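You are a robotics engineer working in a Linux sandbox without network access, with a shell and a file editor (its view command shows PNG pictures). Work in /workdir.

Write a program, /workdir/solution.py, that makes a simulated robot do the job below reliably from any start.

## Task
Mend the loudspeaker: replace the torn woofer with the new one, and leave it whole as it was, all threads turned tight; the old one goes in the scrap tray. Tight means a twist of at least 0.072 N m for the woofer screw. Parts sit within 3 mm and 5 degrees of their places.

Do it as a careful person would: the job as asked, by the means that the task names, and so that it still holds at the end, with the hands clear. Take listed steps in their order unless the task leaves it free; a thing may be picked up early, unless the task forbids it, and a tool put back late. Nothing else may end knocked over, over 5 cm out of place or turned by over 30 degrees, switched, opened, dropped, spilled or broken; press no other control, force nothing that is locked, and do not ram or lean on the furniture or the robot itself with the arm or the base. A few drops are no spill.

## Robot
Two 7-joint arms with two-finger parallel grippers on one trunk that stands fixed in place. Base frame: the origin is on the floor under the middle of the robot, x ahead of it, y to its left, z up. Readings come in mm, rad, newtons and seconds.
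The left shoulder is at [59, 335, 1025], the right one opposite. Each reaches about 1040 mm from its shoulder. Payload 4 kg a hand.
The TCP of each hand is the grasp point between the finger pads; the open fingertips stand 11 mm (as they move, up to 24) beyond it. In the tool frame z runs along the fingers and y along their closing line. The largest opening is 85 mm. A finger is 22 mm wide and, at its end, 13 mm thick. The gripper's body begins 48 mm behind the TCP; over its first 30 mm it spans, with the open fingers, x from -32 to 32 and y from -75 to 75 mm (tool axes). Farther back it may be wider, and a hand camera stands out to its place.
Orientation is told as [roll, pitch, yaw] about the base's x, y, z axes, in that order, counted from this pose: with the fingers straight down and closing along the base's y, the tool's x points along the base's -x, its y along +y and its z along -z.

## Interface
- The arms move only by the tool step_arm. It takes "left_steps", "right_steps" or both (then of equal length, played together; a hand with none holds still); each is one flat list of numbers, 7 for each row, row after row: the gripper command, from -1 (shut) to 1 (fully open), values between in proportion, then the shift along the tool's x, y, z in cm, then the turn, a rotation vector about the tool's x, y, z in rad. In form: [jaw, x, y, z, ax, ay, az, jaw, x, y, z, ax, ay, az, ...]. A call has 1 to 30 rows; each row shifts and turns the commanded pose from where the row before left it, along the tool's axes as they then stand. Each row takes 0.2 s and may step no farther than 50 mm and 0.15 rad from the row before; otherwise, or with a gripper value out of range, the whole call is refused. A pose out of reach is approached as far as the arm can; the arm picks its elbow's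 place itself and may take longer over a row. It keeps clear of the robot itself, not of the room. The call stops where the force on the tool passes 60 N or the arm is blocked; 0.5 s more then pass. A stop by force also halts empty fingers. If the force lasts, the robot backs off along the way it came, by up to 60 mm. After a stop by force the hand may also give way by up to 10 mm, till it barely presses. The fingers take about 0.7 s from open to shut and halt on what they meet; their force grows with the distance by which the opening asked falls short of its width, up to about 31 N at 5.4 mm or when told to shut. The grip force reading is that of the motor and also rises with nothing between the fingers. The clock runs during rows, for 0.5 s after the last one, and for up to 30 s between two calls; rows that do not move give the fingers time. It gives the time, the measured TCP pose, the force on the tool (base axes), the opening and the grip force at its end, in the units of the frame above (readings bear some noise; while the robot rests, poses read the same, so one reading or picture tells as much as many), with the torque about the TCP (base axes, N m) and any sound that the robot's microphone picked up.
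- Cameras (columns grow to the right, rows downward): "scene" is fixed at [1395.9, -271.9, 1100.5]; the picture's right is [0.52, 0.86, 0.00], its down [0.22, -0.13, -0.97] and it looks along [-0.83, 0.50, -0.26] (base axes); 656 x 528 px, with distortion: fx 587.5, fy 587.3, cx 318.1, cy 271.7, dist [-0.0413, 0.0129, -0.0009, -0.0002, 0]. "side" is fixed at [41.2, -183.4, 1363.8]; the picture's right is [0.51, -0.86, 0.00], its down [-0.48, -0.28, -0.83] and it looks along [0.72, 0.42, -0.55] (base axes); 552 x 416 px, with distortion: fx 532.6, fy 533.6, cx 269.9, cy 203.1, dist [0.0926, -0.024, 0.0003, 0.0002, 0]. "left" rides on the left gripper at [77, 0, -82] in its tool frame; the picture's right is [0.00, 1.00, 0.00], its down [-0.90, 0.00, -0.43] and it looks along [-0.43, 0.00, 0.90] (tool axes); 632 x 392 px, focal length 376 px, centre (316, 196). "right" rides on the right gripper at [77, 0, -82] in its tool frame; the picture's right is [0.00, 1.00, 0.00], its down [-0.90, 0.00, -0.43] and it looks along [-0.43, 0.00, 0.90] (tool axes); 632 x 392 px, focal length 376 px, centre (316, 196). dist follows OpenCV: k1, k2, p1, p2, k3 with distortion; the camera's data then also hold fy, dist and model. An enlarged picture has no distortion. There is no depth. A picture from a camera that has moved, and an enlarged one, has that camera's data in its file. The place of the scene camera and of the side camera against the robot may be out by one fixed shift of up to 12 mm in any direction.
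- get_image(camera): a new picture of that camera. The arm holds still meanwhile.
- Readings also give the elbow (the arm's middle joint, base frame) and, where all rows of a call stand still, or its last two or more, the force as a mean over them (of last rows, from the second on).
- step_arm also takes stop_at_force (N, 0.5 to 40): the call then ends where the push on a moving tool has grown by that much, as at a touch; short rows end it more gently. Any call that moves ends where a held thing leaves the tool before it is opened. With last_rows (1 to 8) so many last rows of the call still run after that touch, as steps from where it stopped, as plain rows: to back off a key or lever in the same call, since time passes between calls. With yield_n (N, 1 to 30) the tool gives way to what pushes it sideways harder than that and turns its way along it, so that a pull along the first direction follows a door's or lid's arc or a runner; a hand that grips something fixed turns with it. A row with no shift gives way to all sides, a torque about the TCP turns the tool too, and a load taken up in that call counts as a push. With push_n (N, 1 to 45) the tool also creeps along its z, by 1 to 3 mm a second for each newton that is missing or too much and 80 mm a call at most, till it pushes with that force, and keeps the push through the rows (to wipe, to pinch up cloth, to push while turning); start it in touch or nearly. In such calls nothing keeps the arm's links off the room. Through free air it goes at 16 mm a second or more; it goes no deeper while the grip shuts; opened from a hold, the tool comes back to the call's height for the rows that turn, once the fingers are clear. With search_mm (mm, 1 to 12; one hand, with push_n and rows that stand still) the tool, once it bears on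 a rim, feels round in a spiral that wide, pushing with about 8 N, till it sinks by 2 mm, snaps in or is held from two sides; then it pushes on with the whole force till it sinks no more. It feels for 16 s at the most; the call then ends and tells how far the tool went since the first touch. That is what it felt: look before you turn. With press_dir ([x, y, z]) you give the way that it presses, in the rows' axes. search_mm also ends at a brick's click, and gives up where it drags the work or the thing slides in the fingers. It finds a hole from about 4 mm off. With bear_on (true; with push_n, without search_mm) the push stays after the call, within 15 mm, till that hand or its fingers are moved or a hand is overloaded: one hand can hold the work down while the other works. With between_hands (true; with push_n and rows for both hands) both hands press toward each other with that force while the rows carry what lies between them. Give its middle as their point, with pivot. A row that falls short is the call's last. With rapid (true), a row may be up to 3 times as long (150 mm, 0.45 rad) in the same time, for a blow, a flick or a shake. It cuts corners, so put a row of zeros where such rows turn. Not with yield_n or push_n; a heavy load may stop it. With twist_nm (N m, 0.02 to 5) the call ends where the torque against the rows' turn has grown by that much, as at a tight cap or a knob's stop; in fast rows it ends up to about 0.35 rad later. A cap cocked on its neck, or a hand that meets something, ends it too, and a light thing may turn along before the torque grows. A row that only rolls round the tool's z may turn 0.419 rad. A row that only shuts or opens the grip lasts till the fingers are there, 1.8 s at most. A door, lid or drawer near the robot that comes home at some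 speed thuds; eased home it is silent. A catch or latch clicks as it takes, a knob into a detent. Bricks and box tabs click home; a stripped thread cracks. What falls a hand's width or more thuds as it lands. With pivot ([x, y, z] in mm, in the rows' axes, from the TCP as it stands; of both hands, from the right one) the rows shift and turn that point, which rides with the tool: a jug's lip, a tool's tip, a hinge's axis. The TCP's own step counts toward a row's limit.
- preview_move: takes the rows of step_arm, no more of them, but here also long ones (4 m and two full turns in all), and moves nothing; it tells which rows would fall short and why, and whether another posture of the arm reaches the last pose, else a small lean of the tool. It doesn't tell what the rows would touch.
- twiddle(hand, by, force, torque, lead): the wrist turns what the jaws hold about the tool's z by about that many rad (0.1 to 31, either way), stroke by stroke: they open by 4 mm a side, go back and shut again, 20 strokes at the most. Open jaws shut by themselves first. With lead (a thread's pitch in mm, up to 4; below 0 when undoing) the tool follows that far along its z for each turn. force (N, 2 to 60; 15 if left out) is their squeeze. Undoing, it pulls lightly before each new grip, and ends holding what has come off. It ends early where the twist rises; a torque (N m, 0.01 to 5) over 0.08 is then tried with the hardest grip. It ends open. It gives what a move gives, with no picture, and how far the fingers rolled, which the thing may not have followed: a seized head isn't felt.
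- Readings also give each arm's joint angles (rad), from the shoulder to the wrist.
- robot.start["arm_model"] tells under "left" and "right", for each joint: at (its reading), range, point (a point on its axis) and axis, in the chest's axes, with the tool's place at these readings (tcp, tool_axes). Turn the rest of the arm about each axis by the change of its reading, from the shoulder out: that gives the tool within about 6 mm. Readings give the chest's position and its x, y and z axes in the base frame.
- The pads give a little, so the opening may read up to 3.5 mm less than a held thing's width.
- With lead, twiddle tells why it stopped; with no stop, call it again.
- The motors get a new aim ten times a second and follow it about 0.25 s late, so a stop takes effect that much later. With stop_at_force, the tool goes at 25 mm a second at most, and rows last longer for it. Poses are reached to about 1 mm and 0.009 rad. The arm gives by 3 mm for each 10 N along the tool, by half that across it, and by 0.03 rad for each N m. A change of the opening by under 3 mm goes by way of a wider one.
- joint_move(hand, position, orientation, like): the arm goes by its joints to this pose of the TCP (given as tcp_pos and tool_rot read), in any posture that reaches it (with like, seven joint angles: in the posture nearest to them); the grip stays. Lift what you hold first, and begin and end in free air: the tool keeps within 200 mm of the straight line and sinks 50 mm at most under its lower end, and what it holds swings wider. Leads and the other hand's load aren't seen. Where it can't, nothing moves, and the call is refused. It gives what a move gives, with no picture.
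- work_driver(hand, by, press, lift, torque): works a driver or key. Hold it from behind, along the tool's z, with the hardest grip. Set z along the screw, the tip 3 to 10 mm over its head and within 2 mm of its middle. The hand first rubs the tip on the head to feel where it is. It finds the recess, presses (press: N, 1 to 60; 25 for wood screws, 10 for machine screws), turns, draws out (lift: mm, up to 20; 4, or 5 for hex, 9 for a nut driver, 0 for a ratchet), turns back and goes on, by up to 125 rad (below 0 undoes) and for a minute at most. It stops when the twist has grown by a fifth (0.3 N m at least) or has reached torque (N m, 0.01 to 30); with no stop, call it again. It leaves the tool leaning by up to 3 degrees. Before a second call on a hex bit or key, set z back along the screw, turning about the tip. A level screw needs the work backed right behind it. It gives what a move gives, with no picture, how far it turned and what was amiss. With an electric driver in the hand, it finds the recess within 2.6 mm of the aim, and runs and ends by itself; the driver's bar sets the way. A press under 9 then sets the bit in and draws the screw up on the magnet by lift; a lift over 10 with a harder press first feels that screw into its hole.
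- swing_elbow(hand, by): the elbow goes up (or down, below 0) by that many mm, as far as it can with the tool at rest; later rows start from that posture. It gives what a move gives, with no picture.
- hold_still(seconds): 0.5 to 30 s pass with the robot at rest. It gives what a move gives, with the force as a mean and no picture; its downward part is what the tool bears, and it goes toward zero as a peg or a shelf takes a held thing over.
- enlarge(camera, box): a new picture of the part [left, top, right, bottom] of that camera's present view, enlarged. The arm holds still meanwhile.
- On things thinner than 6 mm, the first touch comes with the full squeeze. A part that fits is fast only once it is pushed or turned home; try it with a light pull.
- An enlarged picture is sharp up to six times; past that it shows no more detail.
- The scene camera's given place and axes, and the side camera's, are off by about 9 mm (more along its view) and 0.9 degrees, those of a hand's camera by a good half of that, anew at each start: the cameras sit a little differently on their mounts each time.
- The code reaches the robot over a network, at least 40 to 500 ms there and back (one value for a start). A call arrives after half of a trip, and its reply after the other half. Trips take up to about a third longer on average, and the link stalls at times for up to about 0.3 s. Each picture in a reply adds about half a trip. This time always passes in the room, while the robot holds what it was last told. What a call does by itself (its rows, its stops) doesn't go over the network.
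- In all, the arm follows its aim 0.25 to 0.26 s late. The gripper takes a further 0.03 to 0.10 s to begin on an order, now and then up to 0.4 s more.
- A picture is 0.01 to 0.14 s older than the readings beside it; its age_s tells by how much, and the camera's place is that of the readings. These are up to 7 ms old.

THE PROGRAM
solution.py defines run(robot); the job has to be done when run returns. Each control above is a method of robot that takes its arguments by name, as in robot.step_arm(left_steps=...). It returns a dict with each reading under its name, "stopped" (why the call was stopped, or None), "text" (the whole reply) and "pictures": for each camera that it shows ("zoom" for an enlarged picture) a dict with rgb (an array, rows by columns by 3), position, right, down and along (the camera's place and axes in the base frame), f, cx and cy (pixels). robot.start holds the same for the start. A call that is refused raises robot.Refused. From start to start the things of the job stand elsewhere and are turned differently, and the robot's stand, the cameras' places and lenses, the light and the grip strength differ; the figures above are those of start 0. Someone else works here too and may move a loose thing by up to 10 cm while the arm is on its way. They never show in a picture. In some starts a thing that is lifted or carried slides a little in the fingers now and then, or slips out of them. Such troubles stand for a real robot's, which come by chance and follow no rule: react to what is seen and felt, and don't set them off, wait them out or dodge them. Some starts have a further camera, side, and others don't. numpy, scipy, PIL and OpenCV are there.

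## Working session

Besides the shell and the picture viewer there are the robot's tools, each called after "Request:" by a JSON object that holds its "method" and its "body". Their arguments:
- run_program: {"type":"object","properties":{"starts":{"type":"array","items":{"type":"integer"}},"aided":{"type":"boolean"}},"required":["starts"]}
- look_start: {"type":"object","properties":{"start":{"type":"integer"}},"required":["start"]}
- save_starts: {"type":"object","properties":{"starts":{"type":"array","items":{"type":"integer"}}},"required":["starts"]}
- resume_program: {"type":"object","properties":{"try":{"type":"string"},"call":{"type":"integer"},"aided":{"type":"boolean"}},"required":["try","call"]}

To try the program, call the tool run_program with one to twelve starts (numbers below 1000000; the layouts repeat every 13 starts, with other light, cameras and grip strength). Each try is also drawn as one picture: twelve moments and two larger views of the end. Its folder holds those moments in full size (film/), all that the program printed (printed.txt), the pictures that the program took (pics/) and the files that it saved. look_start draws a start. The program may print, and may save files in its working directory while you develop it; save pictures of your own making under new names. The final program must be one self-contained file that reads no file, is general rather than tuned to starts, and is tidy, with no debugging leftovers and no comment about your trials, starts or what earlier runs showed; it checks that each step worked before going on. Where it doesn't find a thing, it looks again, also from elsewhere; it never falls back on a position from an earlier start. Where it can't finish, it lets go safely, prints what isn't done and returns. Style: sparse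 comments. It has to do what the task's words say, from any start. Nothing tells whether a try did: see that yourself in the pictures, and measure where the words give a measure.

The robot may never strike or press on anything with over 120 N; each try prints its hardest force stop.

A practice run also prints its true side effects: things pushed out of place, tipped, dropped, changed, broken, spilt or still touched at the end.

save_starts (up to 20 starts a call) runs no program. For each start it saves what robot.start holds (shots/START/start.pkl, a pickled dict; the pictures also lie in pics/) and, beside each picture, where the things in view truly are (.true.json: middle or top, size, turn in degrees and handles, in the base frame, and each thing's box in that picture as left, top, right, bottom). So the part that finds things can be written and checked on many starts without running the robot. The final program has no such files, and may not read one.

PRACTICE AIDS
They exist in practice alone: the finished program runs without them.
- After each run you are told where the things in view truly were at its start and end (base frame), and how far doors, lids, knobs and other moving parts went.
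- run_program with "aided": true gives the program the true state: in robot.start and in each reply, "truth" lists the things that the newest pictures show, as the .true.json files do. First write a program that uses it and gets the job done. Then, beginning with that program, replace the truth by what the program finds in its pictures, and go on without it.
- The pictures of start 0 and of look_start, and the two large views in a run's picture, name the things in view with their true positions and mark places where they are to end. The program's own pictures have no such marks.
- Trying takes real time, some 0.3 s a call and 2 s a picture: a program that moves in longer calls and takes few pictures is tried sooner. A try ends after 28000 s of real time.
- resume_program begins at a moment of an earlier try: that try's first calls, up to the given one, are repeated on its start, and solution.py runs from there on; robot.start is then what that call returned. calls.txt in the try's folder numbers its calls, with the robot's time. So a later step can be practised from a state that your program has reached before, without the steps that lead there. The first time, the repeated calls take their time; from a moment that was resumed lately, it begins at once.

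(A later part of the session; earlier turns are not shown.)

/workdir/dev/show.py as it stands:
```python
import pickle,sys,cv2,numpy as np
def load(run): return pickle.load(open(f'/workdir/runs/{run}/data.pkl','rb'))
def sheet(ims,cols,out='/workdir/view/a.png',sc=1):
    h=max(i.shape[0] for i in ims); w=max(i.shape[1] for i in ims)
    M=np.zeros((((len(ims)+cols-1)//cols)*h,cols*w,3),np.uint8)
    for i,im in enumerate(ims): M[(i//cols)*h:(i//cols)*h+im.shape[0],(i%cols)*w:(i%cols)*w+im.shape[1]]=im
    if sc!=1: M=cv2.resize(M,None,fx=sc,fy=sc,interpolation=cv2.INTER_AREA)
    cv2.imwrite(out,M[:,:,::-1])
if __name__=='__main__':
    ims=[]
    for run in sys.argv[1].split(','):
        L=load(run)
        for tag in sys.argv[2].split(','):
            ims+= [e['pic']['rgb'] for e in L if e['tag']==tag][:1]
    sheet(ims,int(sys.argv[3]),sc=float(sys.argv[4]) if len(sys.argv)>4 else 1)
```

```bash
cd /workdir && wc -l src/*.py dev/shim.py && cat src/a_geo.py src/b_vis.py
```

```text
   90 src/a_geo.py
  167 src/b_vis.py
   98 src/c_arm.py
  519 src/d_job.py
   73 dev/shim.py
  947 total
"""Replace the loudspeaker's torn woofer, using the left hand and its camera; the right hand flips the driver's bar."""
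import cv2
import numpy as np
from scipy.optimize import least_squares
from scipy.spatial.transform import Rotation

X, Y, UP = np.eye(3)
FLIP = np.diag([-1.0, 1.0, -1.0])
SHOULDER = np.array([60.0, 335.0, 1025.0])
DEG = np.pi / 180
CAMERA_AT = np.array([76.9, 0.0, -81.6])
CAMERA_AXES = np.array([[0, 1, 0], [-0.90259, 0, -0.43051], [-0.43051, 0, 0.90259]]).T
FINGERTIPS = np.array([0.0, 0.0, 22.0])

# Sizes of the parts in mm. The cabinet's own frame lies on its upper face, in the middle of the woofer.
CABINET_HEIGHT, WOOFER_HEIGHT, BLOCK_HEIGHT, TRAY_HEIGHT, TRAY_FLOOR, HOLE_DEPTH = 130, 51, 70, 30, 4, 64
DRIVER_LENGTH, BAR_HEIGHT, SCREW_LENGTH = 220.25, 102, 16
FLANGE, TIGHT_HEAD, LOOSE_HEAD = 1, 5, 10
CORNERS = [(-39, 39), (39, -39), (39, 39), (-39, -39)]
PARKING = {(-39, 39): (-55, 136), (39, 39): (55, 136), (39, -39): (55, 86), (-39, -39): (-55, 86)}


class Trouble(Exception):
    pass


class Slipped(Trouble):
    pass


def rot(vector):
    return Rotation.from_rotvec(vector).as_matrix()


def rotvec(R):
    return Rotation.from_matrix(R).as_rotvec()


def heading(angle):
    return np.array([np.cos(angle), np.sin(angle), 0.0])


def level(point, z):
    return np.array([point[0], point[1], z], float)


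def apart(a, b):
    return np.hypot(a[0] - b[0], a[1] - b[1])


def wrap(angle, period=2 * np.pi):
    return (angle + period / 2) % period - period / 2


def radial(point):
    return np.arctan2(point[1] - SHOULDER[1], point[0] - SHOULDER[0])


def attitude(yaw, lean=0.0, toward=None):
    """Fingers down and turned by yaw, then swung by lean toward a heading (the yaw itself if none)."""
    swing = np.cross(heading(yaw if toward is None else toward), UP)
    return rot(lean * swing) @ rot(yaw * UP) @ FLIP


def yaw_and_swing(R, lowest):
    axis = np.cross(-UP, R[:, 2])
    size = np.linalg.norm(axis)
    swing = axis / max(size, 1e-9) * np.arctan2(size, -R[2, 2])
    Q = rot(-swing) @ R @ FLIP
    return (np.arctan2(Q[1, 0], Q[0, 0]) - lowest) % (2 * np.pi) + lowest, swing


def around(step, count):
    """No offset first, then rings of offsets."""
    rings = [step * ring * heading(k * np.pi / (2 * ring) + k % 2 * np.pi * (ring == 2))
             for ring in (1, 2) for k in range(4 * ring)]
    return ([np.zeros(3)] + rings)[:count]


class Place:
    """Where a level thing stands: a point of it and its turn about the vertical."""

    def __init__(self, origin, yaw, support=0.0):
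        self.origin, self.yaw, self.support = np.array(origin, float), yaw, support
        self.R = rot(yaw * UP)

    def at(self, x=0.0, y=0.0, z=0.0):
        return self.origin + self.R @ [x, y, z]


# An outline has one row for each edge point: its place, the direction across the edge, the direction
# along it, and the mix of red, green and blue that rises across it.
LIGHT = np.array([1.0, 1.0, 1.0]) / 3
WARM = np.array([1.0, 0.0, -1.0])
RED = np.array([1.0, -1.0, 0.0])


def polygon(corners, rise, step, inset=0.0, normal=UP):
    """Sides of a polygon that runs anticlockwise about normal; rise grows outward."""
    rows = []
    corners = np.array(corners, float)
    for a, b in zip(corners, np.roll(corners, -1, 0)):
        length = np.linalg.norm(b - a)
        along = (b - a) / length
        count = max(2, round((length - 2 * inset) / step))
        for s in inset + (np.arange(count) + 0.5) / count * (length - 2 * inset):
            rows.append([*(a + s * along), *np.cross(along, normal), *along, *rise])
    return np.array(rows)


def rectangle(width, depth, rise, step, inset=0.0, middle=(0, 0, 0)):
    corners = np.array([[1, 1, 0], [-1, 1, 0], [-1, -1, 0], [1, -1, 0]]) * [width / 2, depth / 2, 0]
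    return polygon(corners + middle, rise, step, inset)


def circle(radius, rise, count, middle=(0, 0, 0)):
    turns = np.arange(count) * 2 * np.pi / count
    return np.array([[*(middle + radius * heading(a)), *heading(a), *heading(a + np.pi / 2), *rise] for a in turns])


def plus(reach, half, rise, z=0.0):
    arm = np.array([[reach, -half, z], [reach, half, z], [half, half, z]])
    return polygon(np.vstack([arm @ rot(k * np.pi / 2 * UP).T for k in range(4)]), rise, 0.7, 0.6)


CROSS = plus(5, 1.12, -Y)
DRIVER = np.vstack([polygon([[21.1, -13, 126], [21.1, 13, 126], [21.1, 13, 190], [21.1, -13, 190]], X, 1, 1.5, X),
                    plus(5, 1.12, -Y, DRIVER_LENGTH)])
BLOCK_HOLE = circle(5, LIGHT, 24)
CONE = circle(34.15, WARM, 72)
WOOFER = np.vstack([CONE, rectangle(97.8, 97.8, X + WARM / 2, 3, 9)])
BOX = np.vstack([circle(33.3, LIGHT, 60, (0, 102, 1.5)), rectangle(150, 230, WARM, 6, 3, (0, 40, 0))])
CABINET = np.vstack([BOX, rectangle(100, 100, LIGHT, 5, 8, (0, 0, 0.5))])
OPEN_CABINET = np.vstack([BOX] + [circle(4, -WARM, 16, (x, y, -3)) for x, y in CORNERS])
TRAY = rectangle(170, 170, -RED, 6, 15)


class View:
    """A picture of the left hand's camera. mount: its shift and turn in its own axes, and a fixed shift."""

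    def __init__(self, picture, mount):
        self.picture = picture
        axes = Rotation.from_matrix(np.array([picture[k] for k in ('right', 'down', 'along')]).T).as_matrix()
        told = picture['position'] + mount[6:]
        self.eye, self.axes = told + axes @ mount[:3], axes @ rot(mount[3:6])
        self.tool_axes = axes @ CAMERA_AXES.T
        self.tcp = told - self.tool_axes @ CAMERA_AT
        self.f = picture['f']
        self.centre = np.array([picture['cx'], picture['cy']]) - 0.5
        self.rgb = cv2.GaussianBlur(np.float32(picture['rgb']), (0, 0), 0.8)

    def pixel(self, points):
        v = (points - self.eye) @ self.axes
        return self.centre + self.f * v[..., :2] / np.maximum(v[..., 2:], 1.0)

    def in_hand(self, origin, R):
        return self.tool_axes.T @ (origin - self.tcp), self.tool_axes.T @ R

    def in_room(self, origin, R):
        return self.tcp + self.tool_axes @ origin, self.tool_axes @ R

    def onto(self, pixel, z):
        ray = self.axes @ [*((pixel - self.centre) / self.f), 1.0]
        return self.eye + ray * (z - self.eye[2]) / ray[2]

    def sample(self, pixels):
        pixels = np.float32(np.clip(pixels, -9, 9999))
        return cv2.remap(self.rgb, pixels[..., 0], pixels[..., 1], cv2.INTER_LINEAR, borderValue=(np.nan,) * 3)

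    def from_above(self, middle, reach, grain):
        """The level plane through middle as a map: rows run along y, columns along x."""
        steps = np.arange(-round(reach / grain), round(reach / grain) + 1) * grain
        points = middle + steps[None, :, None] * X + steps[:, None, None] * Y
        return self.sample(self.pixel(points)), points

    def edges(self, points, along, across, rise, reach):
        """For each point, the strongest edge within reach (mm): its pixel, its normal and its contrast."""
        at = self.pixel(points)
        tangent = self.pixel(points + 0.1 * along) - at
        normal = tangent[:, ::-1] * [1, -1] / np.linalg.norm(tangent, axis=1, keepdims=True)
        scale = np.sum((self.pixel(points + 0.1 * across) - at) * normal, 1) * 10
        normal *= np.sign(scale)[:, None]
        half = int(np.clip(2 * reach * np.median(abs(scale)), 4, 120)) + 3
        steps = np.arange(-half, half + 1) / 2
        rgb = self.sample(at[:, None] + steps[None, :, None] * normal[:, None])
        seen = ~np.isnan(rgb).any((1, 2))
        rgb = np.nan_to_num(rgb)
        profile = np.einsum('nmc,nc->nm', rgb, rise)
        slope = profile[:, 4:] - profile[:, :-4]
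        rows, best = np.arange(len(at)), slope[:, 1:-1].argmax(1) + 1
        a, b, c = (slope[rows, best + k] for k in (-1, 0, 1))
        offset = steps[best + 2] + np.clip((a - c) / np.minimum(a - 2 * b + c, -1e-6), -1, 1) / 4
        contrast = b / (rgb[rows, best + 2].mean(1) + 15) * (seen & (b >= a) & (b >= c))
        return at + offset[:, None] * normal, normal, contrast, abs(scale)

    def fit(self, outline, pose, guess, reaches, stiffness=0.0):
        """Adjust the numbers that pose() takes till the outline lies on edges; also gives the share that does."""
        guess = np.array(guess, float)
        numbers = guess
        for reach in reaches:
            origin, R = pose(numbers)
            found, normal, contrast, scale = self.edges(
                origin + outline[:, :3] @ R.T, outline[:, 6:9] @ R.T, outline[:, 3:6] @ R.T, outline[:, 9:], reach)
            weight = np.clip(contrast / 0.08 - 0.5, 0, 1)
            slack = max(0.4, reach * np.median(scale) / 4)

            def misses(numbers):
                origin, R = pose(numbers)
                return np.sum((self.pixel(origin + outline[:, :3] @ R.T) - found) * normal, 1)

            numbers = least_squares(lambda n: np.append(weight * misses(n), (stiffness + 1e-3) * (n - guess)),
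                                    numbers, loss='cauchy', f_scale=slack, x_scale='jac', max_nfev=15).x
        return numbers, np.mean((weight > 0.5) * (abs(misses(numbers)) < np.maximum(0.8, 0.4 * scale)))

    def settle(self, outline, place, reaches=(3, 1.5, 1)):
        z = place.origin[2]
        numbers, support = self.fit(outline, lambda n: (level(n, z), rot(n[2] * UP)),
                                    [*place.origin[:2], place.yaw], reaches)
        return Place(level(numbers, z), numbers[2], support)

    def settle_free(self, outline, origin, R, reaches, stiffness):
        """As settle, for a thing that may also be tilted, higher or lower."""
        middle = outline[:, :3].mean(0)

        def pose(n):
            turned = R @ rot(n[3:] / 100)
            return origin + R @ (middle + n[:3]) - turned @ middle, turned

        numbers, support = self.fit(outline, pose, np.zeros(6), reaches, stiffness)
        return *pose(numbers), support

    def search(self, outline, middle, reach, yaws, grain):
        """The place within reach of middle, at its height, where the outline fits best."""
        size = int(np.abs(outline[:, :3]).max() * 1.5 / grain) + 2
        rgb, points = self.from_above(middle, reach + size * grain, grain)
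        rgb = cv2.GaussianBlur(rgb, (0, 0), 1.0)
        rises, kind = np.unique(outline[:, 9:], axis=0, return_inverse=True)
        fields = []
        for rise in rises:
            slope = np.dstack(np.gradient(rgb @ rise)[::-1])
            slope /= np.linalg.norm(slope, axis=2, keepdims=True) + 0.04 * (rgb.mean(2, keepdims=True) + 15)
            fields.append(np.float32(np.nan_to_num(slope)))
        best = []
        for yaw in yaws:
            R = rot(yaw * UP)
            cells = np.int32(np.round((outline[:, :3] @ R.T)[:, :2] / grain)) + size
            score = 0
            for k, field in enumerate(fields):
                stencil, mine = np.zeros((2 * size + 1, 2 * size + 1, 2), np.float32), kind.ravel() == k
                np.add.at(stencil, (cells[mine, 1], cells[mine, 0]), (outline[mine, 3:6] @ R.T)[:, :2])
                score = score + cv2.matchTemplate(field, stencil, cv2.TM_CCORR)
            _, top, _, (column, row) = cv2.minMaxLoc(score)
            best.append((top, yaw, points[row + size, column + size]))
        _, yaw, origin = max(best, key=lambda b: b[0])
        return self.settle(outline, Place(origin, yaw), (2 * grain, grain, min(grain, 1.0)))
```

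```bash
cd /workdir && cat src/c_arm.py dev/shim.py dev/build.sh dev/v.py
```

```text
class Arm:
    def __init__(self, robot, side, lowest_yaw):
        self.robot, self.side, self.lowest_yaw = robot, side, lowest_yaw
        self.reading, self.jaw = robot.start, 1.0
        self.aim = self.pose()

    def read(self, name):
        return np.array(self.reading[self.side + '_' + name], float)

    def pose(self):
        return self.read('tcp_pos'), Rotation.from_euler('xyz', self.read('tool_rot')).as_matrix() @ FLIP

    def at(self, point):
        position, R = self.pose()
        return position + R @ point

    def rows(self, way, step, turn):
        (position, R), rows = self.aim, []
        for goal, Q in way:
            Q = R if Q is None else Q
            (yaw, swing), (new_yaw, new_swing) = (yaw_and_swing(M, self.lowest_yaw) for M in (R, Q))
            angle = abs(new_yaw - yaw) + np.linalg.norm(new_swing - swing)
            count = int(np.ceil(max(1, np.linalg.norm(goal - position) / step, angle / turn)))
            for t in np.arange(1, count + 1) / count:
                N = rot(swing + t * (new_swing - swing)) @ rot((yaw + t * (new_yaw - yaw)) * UP) @ FLIP
                rows.append([self.jaw, *(R.T @ (goal - position) / count / 10), *rotvec(R.T @ N)])
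                R = N
            position = np.array(goal, float)
        self.aim = position, R
        return rows

    def play(self, way=(), step=40, turn=0.14, rest=1, **options):
        """Run through the poses of way; tells why the arm stopped early, if it did."""
        rows = self.rows(way, step, turn) + [[self.jaw, 0, 0, 0, 0, 0, 0]] * rest
        for first in range(0, len(rows), 30):
            steps = [float(v) for row in rows[first:first + 30] for v in row]
            self.reading = self.robot.step_arm(**{self.side + '_steps': steps}, **options)
            stopped = self.reading['stopped'] or ('out of reach' if 'out of reach' in self.reading['text'] else None)
            if stopped:
                self.aim = self.pose()
                if 'left the tool' in stopped:
                    raise Slipped('the hand lost what it held')
                return stopped
        return None

    def go(self, *way, step=40, trust=0.3):
        goal = way[-1][0], next((R for _, R in way[::-1] if R is not None), self.aim[1])
        stopped = self.play(way, step)
        if stopped == 'out of reach':
            stopped = self.play([goal], step)
        position, R = self.pose()
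        miss, tilt = position - goal[0], rotvec(R @ goal[1].T)
        if stopped and (stopped != 'out of reach' or np.linalg.norm(miss) > 15):
            raise Trouble(f'the {self.side} arm did not get there: {stopped}')
        if stopped or np.linalg.norm(miss) > 2.5 or np.linalg.norm(tilt) > 0.015:
            trust = 1.0
        self.aim = goal[0] + trust * miss, rot(trust * tilt) @ goal[1]

    def put(self, point, target, R, within=0.5, tries=4):
        for _ in range(tries):
            self.go((target - R @ point, R), step=15, trust=0.5)
            miss = self.at(point) - target
            if np.hypot(*miss[:2]) < within and abs(miss[2]) < 2 * within:
                return

    def feel(self, shift, force, step):
        """Shift till something is touched; tells whether it was."""
        return bool(self.play([(self.aim[0] + shift, None)], step, stop_at_force=force))

    def rise(self, by, step=15):
        self.go((self.aim[0] + by * UP, None), step=step)

    def above(self, point, z):
        """The waypoint straight up that brings point to the height z, unless it is higher already."""
        position, R = self.aim
        return position + max(0.0, z - (position + R @ point)[2]) * UP, None

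    def set_jaw(self, width):
        self.jaw = width / 42.5 - 1

    def grip(self, width, rest=4):
        self.set_jaw(width)
        self.play(rest=rest)
        return self.read('width')

    def press(self, force, way=(), **options):
        stopped = self.play(way, push_n=force, press_dir=[float(v) for v in self.pose()[1].T @ -UP], **options)
        self.aim = self.pose()[0], self.aim[1]
        return stopped

    def twist(self, point, angle, turn, force, torque):
        """Press down and turn about the vertical through point; tells whether that torque came up."""
        position, R = self.aim
        turned = rot(angle * UP) @ R
        way = [(position + R @ point - turned @ point, turned)]
        return 'torque' in (self.press(force, way, turn=turn, rest=0, twist_nm=torque) or '')




# ---------------------------------------------------------------- debug shim
import sys, pickle, time, traceback
np.set_printoptions(suppress=True, precision=2, linewidth=220)
_T = {}; _S = []; _N = [0, 0.0]; _JOB = []
def say(*a):
    with open('log.txt', 'a') as f: f.write(' '.join(str(v) for v in a) + '\n')
def _stack():
    f = sys._getframe(1); names = []
    while f:
        n = f.f_code.co_name
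        if hasattr(Job, n) and not n.startswith('_') and n not in ('mend', 'picture', 'enlarged', 'travel'): names.append(n)
        f = f.f_back
    return '/'.join(names[::-1])
def _learn(rep):
    sc = [t for t in rep.get('truth') or [] if t['name'] == 'woofer screw']
    if 'truth' in rep: _S[:] = sc
    for t in rep.get('truth') or []: _T[t['name']] = dict(t, n=_N[0])
class Spy:
    def __init__(s, robot): s.r = robot; s.start = robot.start; s.Refused = robot.Refused; s.last = robot.start; _learn(robot.start)
    def __getattr__(s, name):
        def call(**kw):
            rep = getattr(s.r, name)(**kw); _N[0] += 1; _learn(rep); tag = _stack()
            if 'left_tcp_pos' in rep:
                s.last = rep; _N[1] = rep['clock']; side = 'right' if 'right_steps' in kw else 'left'
                m = [l[:150] for l in rep['text'].split('\n') if l and not l.startswith(('left_', 'right_', 'chest', 'clock', 'truth')) and 'allow a turn' not in l]
                m = ['TOUCH' if 'changed by as much' in l else 'TWIST ' + l[:18] if 'torque grew' in l else l for l in m]
                o = {k: v for k, v in kw.items() if not k.endswith('_steps') and k != 'press_dir'}
                say(' ', _N[0], '%.0f' % rep['clock'], tag, side[0], len(kw.get(side + '_steps', [])) // 7, o or '', np.array(rep[side + '_tcp_pos']), 'F', np.array(rep[side + '_force']), 'Tz', rep[side + '_torque'][2], 'w', rep[side + '_width'], '!! ' + str(m) if m else '')
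            else:
                j = _JOB[0]; pic = list(rep['pictures'].values())[0]; pic = dict(pic, rgb=cv2.imencode('.png', pic['rgb'])[1])
                with open('data.pkl', 'ab') as f:
                    pickle.dump(dict(n=_N[0], tag=tag, kind=name, pic=pic, truth=rep.get('truth'), mount=j.mount, table=j.table, cabinet=j.cabinet and (j.cabinet.origin, j.cabinet.yaw), read={k: v for k, v in s.last.items() if k.startswith(('left_', 'right_'))}), f)
                say(' ', _N[0], name, tag)
            return rep
        return call
def _wrap(cls, name, after):
    inner = getattr(cls, name)
    def outer(s, *a, **k):
        r = inner(s, *a, **k)
        try: after(s, r, *a, **k)
        except Exception as e: say('shim', name, repr(e))
        return r
    setattr(cls, name, outer)
def _name(o): return next((k for k, v in globals().items() if v is o), '?')
def _cab(j, r, *a, **k):
    t = _T['spare loudspeaker']; c = Place(level(t['centre'], 870), t['yaw'] * DEG).at(0, -40)
    say('# cabinet', j.cabinet.origin, '%.2f' % (j.cabinet.yaw / DEG), 'sup %.2f' % j.cabinet.support, 'err', j.cabinet.origin - c, t['yaw'], 'screws', [((j.cabinet.R.T @ (s['centre'] - j.cabinet.origin)).round(1).tolist(), s['tilt']) for s in _S])
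def _drv(j, r, view):
    t = _T.get('electric cross screwdriver shaft'); tip = view.in_room(j.tip, j.driver_axes)[0]
    say('# driver', j.tip, j.driver_axes[:, 2], 'err', tip - t['pivot'] if t and t['n'] == _N[0] else None)
def _wfr(j, r, view, held):
    o, R = view.in_room(*r)
    t = min((_T[n] for n in ('new woofer', 'torn woofer') if n in _T), key=lambda t: np.linalg.norm(t['centre'] - o))
    say('# woofer', r[0], 'moved', r[0] - held[0], 'tilt', R[:2, 2] / DEG, 'err', o - t['centre'] - 18 * UP, t['tilt'], 'yaw %.1f' % (np.arctan2(R[1, 0], R[0, 0]) / DEG), t['yaw'])
def _press(a, r, *x, **k):
    j = _JOB[0]; tip = a.at(j.tip); c = j.cabinet; q = c.R.T @ (tip - c.origin); q[:2] -= 39 * np.sign(q[:2]); say('#    tip', q)
def _put(a, r, point, target, *x, **k): say('#    put miss', a.at(point) - target)
_wrap(Job, 'find_cabinet', _cab); _wrap(Job, 'measure_driver', _drv); _wrap(Job, 'measure_woofer', _wfr); _wrap(Arm, 'press', _press); _wrap(Arm, 'put', _put)
_wrap(Job, 'calibrate', lambda j, r: say('# mount', j.mount * [1, 1, 1, 1e3, 1e3, 1e3, 1, 1, 1], 'table %.2f' % j.table, j.dock.origin, j.dock.yaw / DEG))
_wrap(Job, 'feed', lambda j, r, point, goal, *a: say('# feed', r, j.hand.at(point) - goal))
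_wrap(Job, 'take_driver', lambda j, r: say('# dock', j.dock.origin, j.dock.yaw / DEG))
_wrap(View, 'search', lambda v, r, o, *a: say('# search', _name(o), r.origin, '%.1f' % (r.yaw / DEG), 'sup %.2f' % r.support))
_wrap(View, 'settle', lambda v, r, o, *a: say('#    settle', _name(o), r.origin, '%.1f' % (r.yaw / DEG), 'sup %.2f' % r.support) if sys._getframe(2).f_code.co_name != 'search' else None)
_wrap(View, 'settle_free', lambda v, r, o, *a: say('#    free', _name(o), r[0], 'sup %.2f' % r[2]))
_wrap(Job, '__init__', lambda j, r, *a: _JOB.insert(0, j))
_run = run
_print = print
def print(*a): say('PRINT', *a); _print(*a)
def run(robot):
    try: _run(Spy(robot))
    except Exception: say(traceback.format_exc()); raise
#!/bin/bash
cd /workdir
cat src/[a-z]_*.py > solution.py
[ "$1" = debug ] && cat dev/shim.py >> solution.py
[ -n "$2" ] && cat "$2" >> solution.py
python -c "import runpy; runpy.run_path('solution.py')" && wc -l solution.py
import sys,pickle,glob,time; sys.path.insert(0,'/workdir/dev')
from show import load,sheet
for f in sorted(glob.glob('/workdir/src/[a-c]_*.py')): exec(open(f).read())
np.set_printoptions(suppress=True,precision=2,linewidth=200)
R16=['016_start%d'%i for i in (13,14,15,16,17,18,19,20,21,22,24)]
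def tr(e,name):
    for t in e['truth'] or []:
        if t['name']==name: return t
def toolpose(e,side='left'):
    r=e['read']; return np.array(r[side+'_tcp_pos']),Rotation.from_euler('xyz',r[side+'_tool_rot']).as_matrix()@FLIP
def tags(L,*t): return [e for e in L if e['tag'] in t]
def flat(v,place,reach,grain):
    s=np.arange(-round(reach/grain),round(reach/grain)+1)*grain
    P=place.origin+s[None,:,None]*place.R[:,0]+s[::-1,None,None]*place.R[:,1]
    return np.uint8(np.nan_to_num(v.sample(v.pixel(P))))
def draw(v,outline,origin,R,col=(0,255,0),im=None,k=1):
    if im is None: im=cv2.resize(np.array(v.picture['rgb']),None,fx=k,fy=k,interpolation=cv2.INTER_CUBIC)
    for p in v.pixel(origin+outline[:,:3]@R.T):
        q=(p+0.5)*k-0.5
        if abs(q).max()<5000: cv2.circle(im,(int(round(q[0]*8)),int(round(q[1]*8))),6,col,-1,cv2.LINE_AA,3)
    return im
MT=pickle.load(open('/workdir/dev/mounts.pkl','rb'))
def vw(run,e): return View(e['pic'],e['mount'] if 'mount' in e else np.r_[MT[run][:6],0,0,0] if run in MT else np.zeros(9))
def tplace(e,name,z):
    t=tr(e,name); return Place(level(t.get('centre',t.get('top')),z),t['yaw']*DEG)
def grid(im,reach,grain,step):
    im=im.copy(); n=round(reach/grain)
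    for s in np.arange(-(reach//step)*step,reach+1e-6,step):
        k=int(round(s/grain))+n
        im[k,::6]=(0,255,0); im[::6,k]=(0,255,0)
    return im
def dpose(e):
    s=tr(e,'electric cross screwdriver shaft'); d=tr(e,'electric cross screwdriver')
    if not s or not d: return None
    tip=np.array(s['pivot']); z=np.array(d['centre'])-tip; z/=np.linalg.norm(z); x=heading(d['yaw']*DEG); x-=z*(x@z); x/=np.linalg.norm(x)
    return tip,np.array([x,np.cross(z,x),z]).T
def moved(o,d): o=o.copy(); o[:,:3]+=d; return o

def load(run):
    out=[]
    with open(f'/workdir/runs/{run}/data.pkl','rb') as f:
        while True:
            try: e=pickle.load(f)
            except EOFError: break
            if isinstance(e,list): return e
            e['pic']['rgb']=cv2.imdecode(e['pic']['rgb'],1); out.append(e)
    return out
```

```bash
cd /workdir && cat src/d_job.py
```

```text
class Job:
    LOOKOUTS = [(400, 220), (400, -20), (640, 60), (420, 400), (620, -160), (660, 260), (820, 40), (330, -200)]
    CALIBRATION = [(15, 0, 0, 280, 316, 90), (15, 15, 0, 175, 316, 120), (15, -20, 0, 200, 500, 70),
                   (60, 0, 20, 280, 110, 90), (100, 15, 0, 190, 130, 100), (100, -20, 0, 280, 316, 230),
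                   (150, 0, -20, 270, 530, 110), (190, 10, 0, 165, 316, 60), (190, -20, 0, 260, 200, 170)]
    HEAD_IN_HAND = np.array([5.0, 0.0, 18.0])

    def __init__(self, robot):
        self.robot = robot
        self.hand, self.helper = Arm(robot, 'left', -0.9), Arm(robot, 'right', -2.0)
        self.mount, self.table = np.zeros(9), 740.0
        self.holding = self.cabinet = self.dock = self.tip = self.driver_axes = None
        self.green_side = 1

    # Looking

    def picture(self):
        return View(self.robot.get_image(camera='left')['pictures']['left'], self.mount)

    def enlarged(self, point, reach):
        position, R = self.hand.pose()
        v = (CAMERA_AXES.T @ (R.T @ (point - position) - CAMERA_AT) - self.mount[:3]) @ rot(self.mount[3:6])
        half = np.clip(reach * 376 / v[2], 33, 196)
        column, row = np.clip([316, 196] + 376 * v[:2] / v[2], half, [632 - half, 392 - half])
        box = [int(column - half), int(row - half), int(column + half), int(row + half)]
        return View(self.robot.enlarge(camera='left', box=box)['pictures']['zoom'], self.mount)

    @staticmethod
    def viewpoint(point, R, distance, column=316, row=120):
        """The hand's pose from which point shows at that pixel."""
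        ray = CAMERA_AXES @ [(column - 316) / 376, (row - 196) / 376, 1]
        return point - R @ (CAMERA_AT + distance * ray / np.linalg.norm(ray)), R

    def travel(self, pose, point=FINGERTIPS, clear=255):
        """Go to a pose with point at least that high above the table on the way."""
        z = self.table + clear
        position, R = pose
        over = position + max(0.0, z - (position + R @ point)[2]) * UP
        self.hand.go(self.hand.above(point, z), (over, R), pose)

    def overhead(self, point, lean=15, turn=0.0):
        """An attitude with the camera on the far side, from where it looks nearly straight down."""
        toward = radial(point) + turn
        return attitude(toward + np.pi, lean * DEG, toward)

    def scan(self, name, outline, height, yaws, grain, enough, near=None):
        """Look over the table from one place after another till the outline shows."""
        spots = sorted(self.LOOKOUTS, key=lambda spot: apart(spot, near))
        for spot in spots:
            middle = level(spot, self.table + height)
            R = attitude(radial(spot) + 0.5, 5 * DEG * max(-3, (apart(spot, SHOULDER) - 520) / 50))
            try:
                self.travel(self.viewpoint(middle, R, 480 - 0.8 * height, row=130))
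            except Trouble:
                continue
            place = self.picture().search(outline, middle, 330 - 0.6 * height, yaws, grain)
            if place.support > enough:
                return place
        raise Trouble(f'{name} is nowhere to be seen')

    def spot(self, view, outline, place, enough, yaws, grain=2.0):
        """The place in view of a thing last seen at place, which may have been moved since; else None."""
        found = view.settle(outline, place, (4, 1.5, 1))
        if found.support < enough:
            found = view.search(outline, place.origin, 130, yaws, grain)
        return found if found.support >= enough else None

    def find_cabinet(self, outline=CABINET, overhead=False):
        yaws = np.arange(0, 360, 6) * DEG
        for attempt in range(4):
            if self.cabinet is None or attempt > 1 and not self.holding:
                self.cabinet = self.scan('the loudspeaker', outline, CABINET_HEIGHT, yaws, 3, 0.4, (620, 50))
            middle = self.cabinet.at(0, 40)
            if self.holding == 'driver':
                R = self.upright(radial(middle) + 0.65)
                position, R = self.viewpoint(middle, R, 320 + 40 * attempt, 505, 70)
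                position[2] = max(position[2], middle[2] + 45 - (R @ self.tip)[2])
                self.travel((position, R), self.tip, CABINET_HEIGHT + 45)
            else:
                R = self.overhead(middle) if overhead else attitude(radial(middle) + 0.5, 14 * DEG)
                self.travel(self.viewpoint(middle, R, 250 + 40 * attempt), clear=CABINET_HEIGHT + 70)
            view = self.picture()
            found = self.spot(view, outline, self.cabinet, 0.55, yaws)
            if found:
                moved, self.cabinet = apart(found.origin, self.cabinet.origin), found
                if moved < 25:
                    return view
        raise Trouble('the loudspeaker cannot be made out')

    def find_driver(self):
        place = self.scan('the electric driver', CROSS, BLOCK_HEIGHT - HOLE_DEPTH + DRIVER_LENGTH,
                          np.arange(0, 90, 15) * DEG, 0.7, 0.75, (380, 230))
        self.dock = Place(level(place.origin, self.table + BLOCK_HEIGHT), wrap(place.yaw, np.pi / 2))
        return place.origin

    def calibrate(self):
        """Find the camera's true seat and the table's height from several views of the cross on the driver."""
        for _ in range(3):
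            self.mount = np.zeros(9)
            cross, sights, offsets = self.find_driver(), [], []
            for yaw, tilt, roll, distance, column, row in self.CALIBRATION:
                R = Rotation.from_euler('xyz', [roll, -tilt, yaw], degrees=True).as_matrix() @ FLIP
                self.hand.go(self.viewpoint(cross, R, distance, column, row))
                view = self.enlarged(cross, 35)
                offsets.append(self.hand.pose()[0] - view.tcp)
                place = view.search(CROSS, cross, 25, np.arange(0, 90, 15) * DEG, 0.5)
                if place.support > 0.7:
                    sights.append((view, (view.pixel(place.origin) - view.centre) / view.f))

            def misses(n):
                seen = [((n[6:] - v.eye) @ v.axes - n[:3]) @ rot(n[3:6]) for v, _ in sights]
                errors = [p[:2] - slope * p[2] for p, (_, slope) in zip(seen, sights)]
                return np.concatenate(errors + [n[:3] / 40, n[3:6] / 0.08])

            result = least_squares(misses, [0, 0, 0, 0, 0, 0, *cross], x_scale='jac')
            if len(sights) >= 8 and abs(result.fun[:-6]).max() < 0.7:
                self.mount = np.append(result.x[:6], np.median(offsets, 0))
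                cross = result.x[6:] + self.mount[6:]
                self.table = cross[2] - DRIVER_LENGTH + HOLE_DEPTH - BLOCK_HEIGHT
                self.dock = Place(level(cross, self.table + BLOCK_HEIGHT), self.dock.yaw)
                return
        raise Trouble("the hand's camera could not be calibrated")

    # Moving

    def get_ready(self):
        self.helper.go((self.helper.aim[0] + [0, -30, 30], None), (np.array([300, -430, 1150]), attitude(-0.6)))
        self.hand.go(self.hand.above(np.zeros(3), 1130))
        self.hand.reading = self.robot.joint_move(hand='left', position=[430.0, 130.0, 1150.0],
                                                  orientation=[0.0, 0.0, 0.3], like=[0.5, 0.3, 0, 1.3, 0, 1.5, 2.3])
        self.hand.aim = self.hand.pose()

    def feed(self, point, goal, R, start, slack, offsets, force, within):
        """Lower a held thing's point to goal, trying a little aside wherever it stops short."""
        hand, height = self.hand, start
        for offset in offsets:
            hand.put(point, goal + offset + height * UP, R, within)
            hand.feel(-(height + 1) * UP, force, 1.2)
            short = hand.at(point)[2] - goal[2]
            if short < slack:
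                return True
            height = short + 2
            hand.rise(2.5)
        return False

    # The driver

    def upright(self, yaw):
        """The hand's attitude at that yaw that holds the driver straight up."""
        return rot((yaw + np.pi) * UP) @ self.driver_axes.T

    def measure_driver(self, view):
        tip, R = view.in_room(self.tip, self.driver_axes)
        grip = tip + 207 * R[:, 2]
        for slide, tilt in sorted(((s, t) for s in (0, -8, 8, -16, 16) for t in (0, -7, 7, -14, 14, -22, 22)),
                                  key=lambda guess: np.hypot(*guess)):
            Q = R @ rot(tilt * DEG * Y)
            origin, Q, support = view.settle_free(DRIVER, grip + (slide - 207) * Q[:, 2], Q, (4, 1.5, 0.7), 0.02)
            if support > 0.7:
                self.tip, self.driver_axes = view.in_hand(origin, Q)
                return
        raise Slipped('the driver is not in the hand as it should be')

    def station(self, yaw):
        """A free place in front of the robot where both hands can meet."""
        R = self.upright(yaw)
        return np.array([340, 0, self.table + 140]) - R @ self.tip, R

    def take_driver(self):
        hand = self.hand
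        for attempt in range(4):
            if attempt > 1:
                self.find_driver()
            R = attitude(self.dock.yaw + np.pi, 24 * DEG)
            tip = self.dock.at(z=-HOLE_DEPTH)
            hand.set_jaw(70)
            self.travel((tip + 247 * UP, R))
            view = self.picture()
            tip, axes, support = view.settle_free(DRIVER, tip, self.dock.R, (6, 2, 0.7), 0.02)
            if support < 0.7:
                continue
            grip, yaw = tip + 207 * axes[:, 2], np.arctan2(axes[1, 0], axes[0, 0])
            self.dock = Place(level(tip + HOLE_DEPTH * axes[:, 2], self.dock.origin[2]), yaw)
            R = attitude(yaw + np.pi, 24 * DEG)
            hand.go((grip + 36 * UP, R))
            if hand.feel(-34 * UP, 5, 5):
                continue
            hand.put(np.zeros(3), grip, R, 0.7, 3)
            if not 38 < hand.grip(0, 5) < 47:
                hand.grip(70)
                continue
            self.holding = 'driver'
            position, R = hand.pose()
            self.tip, self.driver_axes = R.T @ (tip - position), R.T @ axes
            hand.rise(HOLE_DEPTH + 30, 12)
            self.measure_driver(self.picture())
            hand.go(self.hand.above(self.tip, self.table + 140), self.station(np.pi / 2))
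            return
        raise Trouble('the driver could not be taken')

    def stow_driver(self):
        hand = self.hand
        self.travel(self.station(np.pi / 2), self.tip, 175)
        for attempt in range(3):
            R = self.upright(self.dock.yaw + np.pi)
            position, R = self.viewpoint(self.dock.origin, R, 320 + 30 * attempt, 150, 50)
            position[2] = max(position[2], self.table + 110 - (R @ self.tip)[2])
            hand.go(hand.above(self.tip, self.table + 110), (position, R))
            self.measure_driver(self.picture())
            hole = self.enlarged(self.dock.origin, 40).search(BLOCK_HOLE, self.dock.origin, 10 + 20 * attempt, [0], 0.5)
            if hole.support < 0.6:
                continue
            R = self.upright(self.dock.yaw + np.pi)
            hand.go((hole.at(z=35) - R @ self.tip, R))
            if self.feed(self.tip, hole.at(z=-20), R, 23, 2, around(1.2, 9), 3, 0.6):
                hand.feel((22 - HOLE_DEPTH + 3) * UP, 4, 4)
                hand.feel(-6 * UP, 3, 1.5)
                hand.grip(68)
                self.holding = None
                self.dock = Place(hole.origin, self.dock.yaw)
                hand.rise(60)
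                return
        raise Trouble('the driver could not be put back')

    def green_shows(self):
        view = self.picture()
        self.measure_driver(view)
        tip, R = view.in_room(self.tip, self.driver_axes)
        for side in (1, -1):
            spots = np.array([[[0, side * y, BAR_HEIGHT + z] for y in range(24, 33)] for z in range(-6, 7, 2)])
            red, green, blue = np.nan_to_num(view.sample(view.pixel(tip + spots @ R.T))).transpose(2, 0, 1)
            if np.mean(green > 1.3 * np.maximum(red, blue) + 5) > 0.2:
                self.green_side = side
                return True
        return False

    def set_way(self, inward):
        """The driver turns screws in while the green end of its bar is pushed in."""
        hand, helper, push = self.hand, self.helper, heading(110 * DEG)
        for attempt in range(4):
            if self.green_shows() != inward:
                return
            side = self.green_side * (1 if inward or attempt % 2 else -1)
            self.travel(self.station((20 if side > 0 else 200) * DEG), self.tip, 140)
            self.measure_driver(self.picture())
            position, R = hand.pose()
            bar = position + R @ (self.tip + (BAR_HEIGHT - 5) * self.driver_axes[:, 2])
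            R, rest = attitude(-70 * DEG, 80 * DEG, 110 * DEG), helper.aim
            outside = bar - 130 * push - R @ FINGERTIPS, R
            helper.set_jaw(0)
            helper.go(outside)
            helper.put(FINGERTIPS, bar - 42 * push, R, 1.0, 2)
            helper.feel((17 + attempt) * push, 7, 1.5)
            helper.go(outside, rest)
        raise Trouble("the driver's bar could not be set")

    def seat_bit(self, corner, height):
        """Set the bit into the screw whose head stands at that height; gives the head's place."""
        hand = self.hand
        for _ in range(2):
            self.measure_driver(self.find_cabinet())
            head = self.cabinet.at(*corner, height)
            R = self.upright(radial(head) + 0.6)
            self.travel((head + 12 * UP - R @ self.tip, R), self.tip, CABINET_HEIGHT + 40)
            for offset in around(1.1, 5):
                hand.put(self.tip, head + offset + 3 * UP, R, 0.6)
                hand.press(3, rest=7)
                miss = hand.at(self.tip) - head
                if -3.5 < miss[2] < -1.3 and np.hypot(*miss[:2]) < 2.2:
                    return head
                hand.rise(5 - miss[2])
        raise Trouble('the bit did not go into a screw')

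    def undo(self, corner):
        hand = self.hand
        for _ in range(2):
            self.seat_bit(corner, TIGHT_HEAD)
            heights = [hand.at(self.tip)[2]]
            for rows in (6, 12, 6, 6, 6):
                hand.press(13, rest=rows)
                heights.append(hand.at(self.tip)[2])
                if heights[-1] - heights[-2] < 0.4:
                    break
            hand.rise(30, 10)
            if heights[-1] - heights[0] > 3:
                return
        raise Trouble('a screw did not come undone')

    def tighten(self, corner):
        """Run the screw down till the twist rises, then prove the twist by hand with the motor at rest."""
        hand = self.hand
        head = self.seat_bit(corner, LOOSE_HEAD)
        start, R = hand.at(self.tip)[2], hand.aim[1]
        hand.press(12, rest=8)
        for _ in range(3):
            hand.twist(self.tip, -0.147, 0.005, 10, 0.13)
            for _ in range(3):
                held = hand.twist(self.tip, -0.175, 0.03, 4, 0.11) and hand.read('torque')[2] > 0.1
                if held and start - hand.at(self.tip)[2] > 3.5:
                    hand.rise(30, 10)
                    return
            hand.rise(10)
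            self.seat_bit(corner, TIGHT_HEAD)
        raise Trouble('a screw did not come tight')

    # The screws

    def screw_attitude(self, place, x, y):
        """Beside the tweeter on the near side, the camera is swung away from the tool block."""
        return attitude(radial(place) + (1.2 if x < 0 and y > 60 else 0.5), 17 * DEG)

    def pick_screw(self, x, y, height):
        """Take the upright screw whose head stands at that height; gives its tip in the hand's axes."""
        hand = self.hand
        for _ in range(3):
            hand.set_jaw(24)
            self.find_cabinet()
            head = self.cabinet.at(x, y, height - 2)
            R = self.screw_attitude(head, x, y)
            self.travel((head + 14 * UP - R @ self.HEAD_IN_HAND, R), clear=CABINET_HEIGHT + 45)
            self.enlarged(head, 20)
            if hand.feel(-12 * UP, 3, 3):
                continue
            hand.put(self.HEAD_IN_HAND, head, R, 0.5)
            if not 7.5 < hand.grip(0) < 10.5:
                hand.grip(24)
                continue
            self.holding = 'screw'
            position, R = hand.pose()
            tip = R.T @ (head - (SCREW_LENGTH - 2) * UP - position)
            tip[1] = 0
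            if not hand.feel(12 * UP, 6, 3):
                hand.go(hand.above(tip, self.cabinet.origin[2] + 30), step=15)
                self.enlarged(hand.at(tip), 20)
                return tip
            hand.grip(24)
            self.holding = None
        raise Trouble('a screw could not be picked up')

    def release_screw(self):
        self.hand.grip(24)
        self.holding = None
        self.hand.rise(30, 10)

    def park_screw(self, corner):
        hand = self.hand
        tip = self.pick_screw(*corner, LOOSE_HEAD)
        spot = self.cabinet.at(*PARKING[corner])
        R = self.screw_attitude(spot, *PARKING[corner])
        self.travel((spot + 8 * UP - R @ tip, R), tip, CABINET_HEIGHT + 30)
        hand.put(tip, spot + 2 * UP, R, 0.7)
        hand.feel(-4 * UP, 1.5, 0.7)
        self.release_screw()
        self.enlarged(spot + 8 * UP, 20)

    def insert_screw(self, corner):
        tip = self.pick_screw(*PARKING[corner], SCREW_LENGTH)
        goal = self.cabinet.at(*corner, LOOSE_HEAD - SCREW_LENGTH)
        R = self.screw_attitude(goal, *corner)
        self.travel((goal + 16 * UP - R @ tip, R), tip, CABINET_HEIGHT + 30)
        self.enlarged(self.hand.at(tip), 20)
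        if not self.feed(tip, goal, R, 9, 1.3, around(0.8, 13), 1.5, 0.4):
            raise Trouble('a screw did not go into its hole')
        self.release_screw()
        self.enlarged(goal + 10 * UP, 20)

    # The woofers

    def lift_woofer(self, place, attitude_for):
        """Take a woofer by its plug; gives its middle and axes in the hand's axes."""
        hand, yaws = self.hand, np.arange(0, 90, 6) * DEG
        for attempt in range(5):
            R = attitude_for(place)
            hand.set_jaw(34)
            self.travel((place.at(z=36 + 60 * (attempt % 2)) - R @ FINGERTIPS, R))
            found = self.spot(self.picture(), WOOFER, place, 0.5, yaws)
            if not found:
                if attempt:
                    place = self.scan('the woofer', WOOFER, place.origin[2] - self.table, yaws, 2, 0.7, place.origin)
                continue
            moved, place = apart(found.origin, place.origin), found
            if moved > 6:
                continue
            R = attitude_for(place)
            hand.go((place.at(z=24) - R @ FINGERTIPS, R), step=15)
            if hand.feel(-20 * UP, 4, 4):
                continue
            hand.put(FINGERTIPS, place.at(z=2), R, 0.6, 3)
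            if not 16 < hand.grip(0) < 23:
                hand.grip(34)
                continue
            self.holding = 'woofer'
            position, R = hand.pose()
            held = R.T @ (place.origin - position), R.T @ place.R
            if hand.feel(12 * UP, 14, 3):
                raise Trouble('the woofer does not come free')
            hand.rise(50, 10)
            return held
        raise Trouble('the woofer could not be taken')

    def measure_woofer(self, view, held):
        origin, R, support = view.settle_free(WOOFER, *view.in_room(*held), (5, 1.5, 0.7), 0.05)
        if support < 0.4:
            raise Slipped('the woofer is not in the hand as it should be')
        return view.in_hand(origin, R)

    def carry(self, point, target, R):
        z = self.table + CABINET_HEIGHT + SCREW_LENGTH + WOOFER_HEIGHT + 18
        self.hand.go(self.hand.above(point, z), (level(target, z) - R @ point, R), step=25)

    def release_woofer(self):
        self.hand.grip(34)
        self.holding = None
        self.hand.rise(45)

    def find_tray(self):
        yaws = np.arange(0, 90, 6) * DEG
        tray = self.scan('the scrap tray', TRAY, TRAY_HEIGHT, yaws, 3, 0.45, (820, 40))
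        return tray

    def scrap_old_woofer(self):
        hand, yaws = self.hand, np.arange(0, 90, 6) * DEG
        tray = self.find_tray()
        self.find_cabinet(overhead=True)
        old = Place(self.cabinet.at(z=FLANGE), self.cabinet.yaw)
        held = self.lift_woofer(old, lambda place: self.overhead(place.origin, 28))
        for _ in range(3):
            goal = level(tray.origin - 18 * heading(radial(tray.origin)), self.table + TRAY_FLOOR + WOOFER_HEIGHT)
            R = self.overhead(goal, 28)
            self.carry(held[0], goal, R)
            hand.go((goal + 70 * UP - R @ held[0], R), step=25)
            view = self.picture()
            held = self.measure_woofer(view, held)
            found = self.spot(view, TRAY, tray, 0.25, yaws, 3)
            if found and apart(found.origin, tray.origin) < 15:
                break
            tray = found or tray
        else:
            raise Trouble('the scrap tray cannot be made out')
        hand.feel(-62 * UP, 4, 5)
        hand.feel(-14 * UP, 3, 2)
        self.release_woofer()
        if self.picture().settle(CONE, Place(goal, 0), (12, 4, 1.5)).support < 0.5:
            raise Trouble('the torn woofer is not seen in the tray')

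    def fit_new_woofer(self):
        hand, yaws = self.hand, np.arange(0, 90, 6) * DEG
        self.find_cabinet(OPEN_CABINET, overhead=True)
        new = self.scan('the new woofer', WOOFER, WOOFER_HEIGHT, yaws, 2, 0.7, (420, 0))
        toward = radial(self.cabinet.origin)

        def attitude_for(place):
            turn = wrap(self.cabinet.yaw - place.yaw, np.pi / 2)
            return attitude(toward - turn + np.pi, 15 * DEG, toward - turn)

        held = self.lift_woofer(new, attitude_for)
        nominal = attitude(toward + np.pi, 15 * DEG, toward)

        def square(held):
            axis = nominal @ held[1][:, 0]
            yaw = np.arctan2(axis[1], axis[0])
            return rot((yaw + wrap(self.cabinet.yaw - yaw, np.pi / 2)) * UP) @ held[1].T

        for _ in range(4):
            self.carry(held[0], self.cabinet.origin, square(held))
            view = self.picture()
            held = self.measure_woofer(view, held)
            found = self.spot(view, BOX, self.cabinet, 0.25, self.cabinet.yaw + np.arange(-30, 31, 5) * DEG)
            if not found or apart(found.origin, self.cabinet.origin) > 2:
                self.cabinet = found or self.cabinet
                continue
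            goal, R = self.cabinet.at(z=FLANGE), square(held)
            hand.put(held[0], goal + (WOOFER_HEIGHT + 5) * UP, R, 1.0, 2)
            if hand.feel((6 - WOOFER_HEIGHT) * UP, 3, 4):
                continue
            held = self.measure_woofer(self.picture(), held)
            if self.feed(held[0], goal, square(held), 5, 1.2, around(0.8, 9), 3, 0.4):
                break
        else:
            raise Trouble('the new woofer did not go into its seat')
        self.release_woofer()
        view = self.find_cabinet(overhead=True)
        cone = view.settle(CONE, Place(self.cabinet.at(z=FLANGE), 0))
        if cone.support < 0.6 or apart(cone.origin, self.cabinet.origin) > 2:
            raise Trouble('the new woofer does not sit in its place')

    def mend(self):
        self.get_ready()
        self.calibrate()
        self.find_cabinet()
        self.take_driver()
        self.set_way(inward=False)
        for corner in CORNERS:
            self.undo(corner)
        self.stow_driver()
        for corner in PARKING:
            self.park_screw(corner)
        self.scrap_old_woofer()
        self.fit_new_woofer()
        for corner in reversed(PARKING):
            self.insert_screw(corner)
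        self.take_driver()
        self.set_way(inward=True)
        for corner in CORNERS:
            self.tighten(corner)
        self.travel(self.station(np.pi / 2), self.tip, 175)
        self.set_way(inward=False)
        self.stow_driver()
        self.find_cabinet()
        self.hand.rise(60)


def run(robot):
    job = Job(robot)
    try:
        job.mend()
        print('done')
    except (Trouble, robot.Refused) as trouble:
        print('not done:', trouble)
```

```bash
cd /workdir && sed -i 's/np.arange(0, 90, 15) \* DEG, 0.7, 0.75, (380, 230))/np.arange(0, 90, 15) * DEG, 0.7, 0.55, (380, 230))/' src/d_job.py && dev/build.sh debug
```

```text
947 solution.py
```

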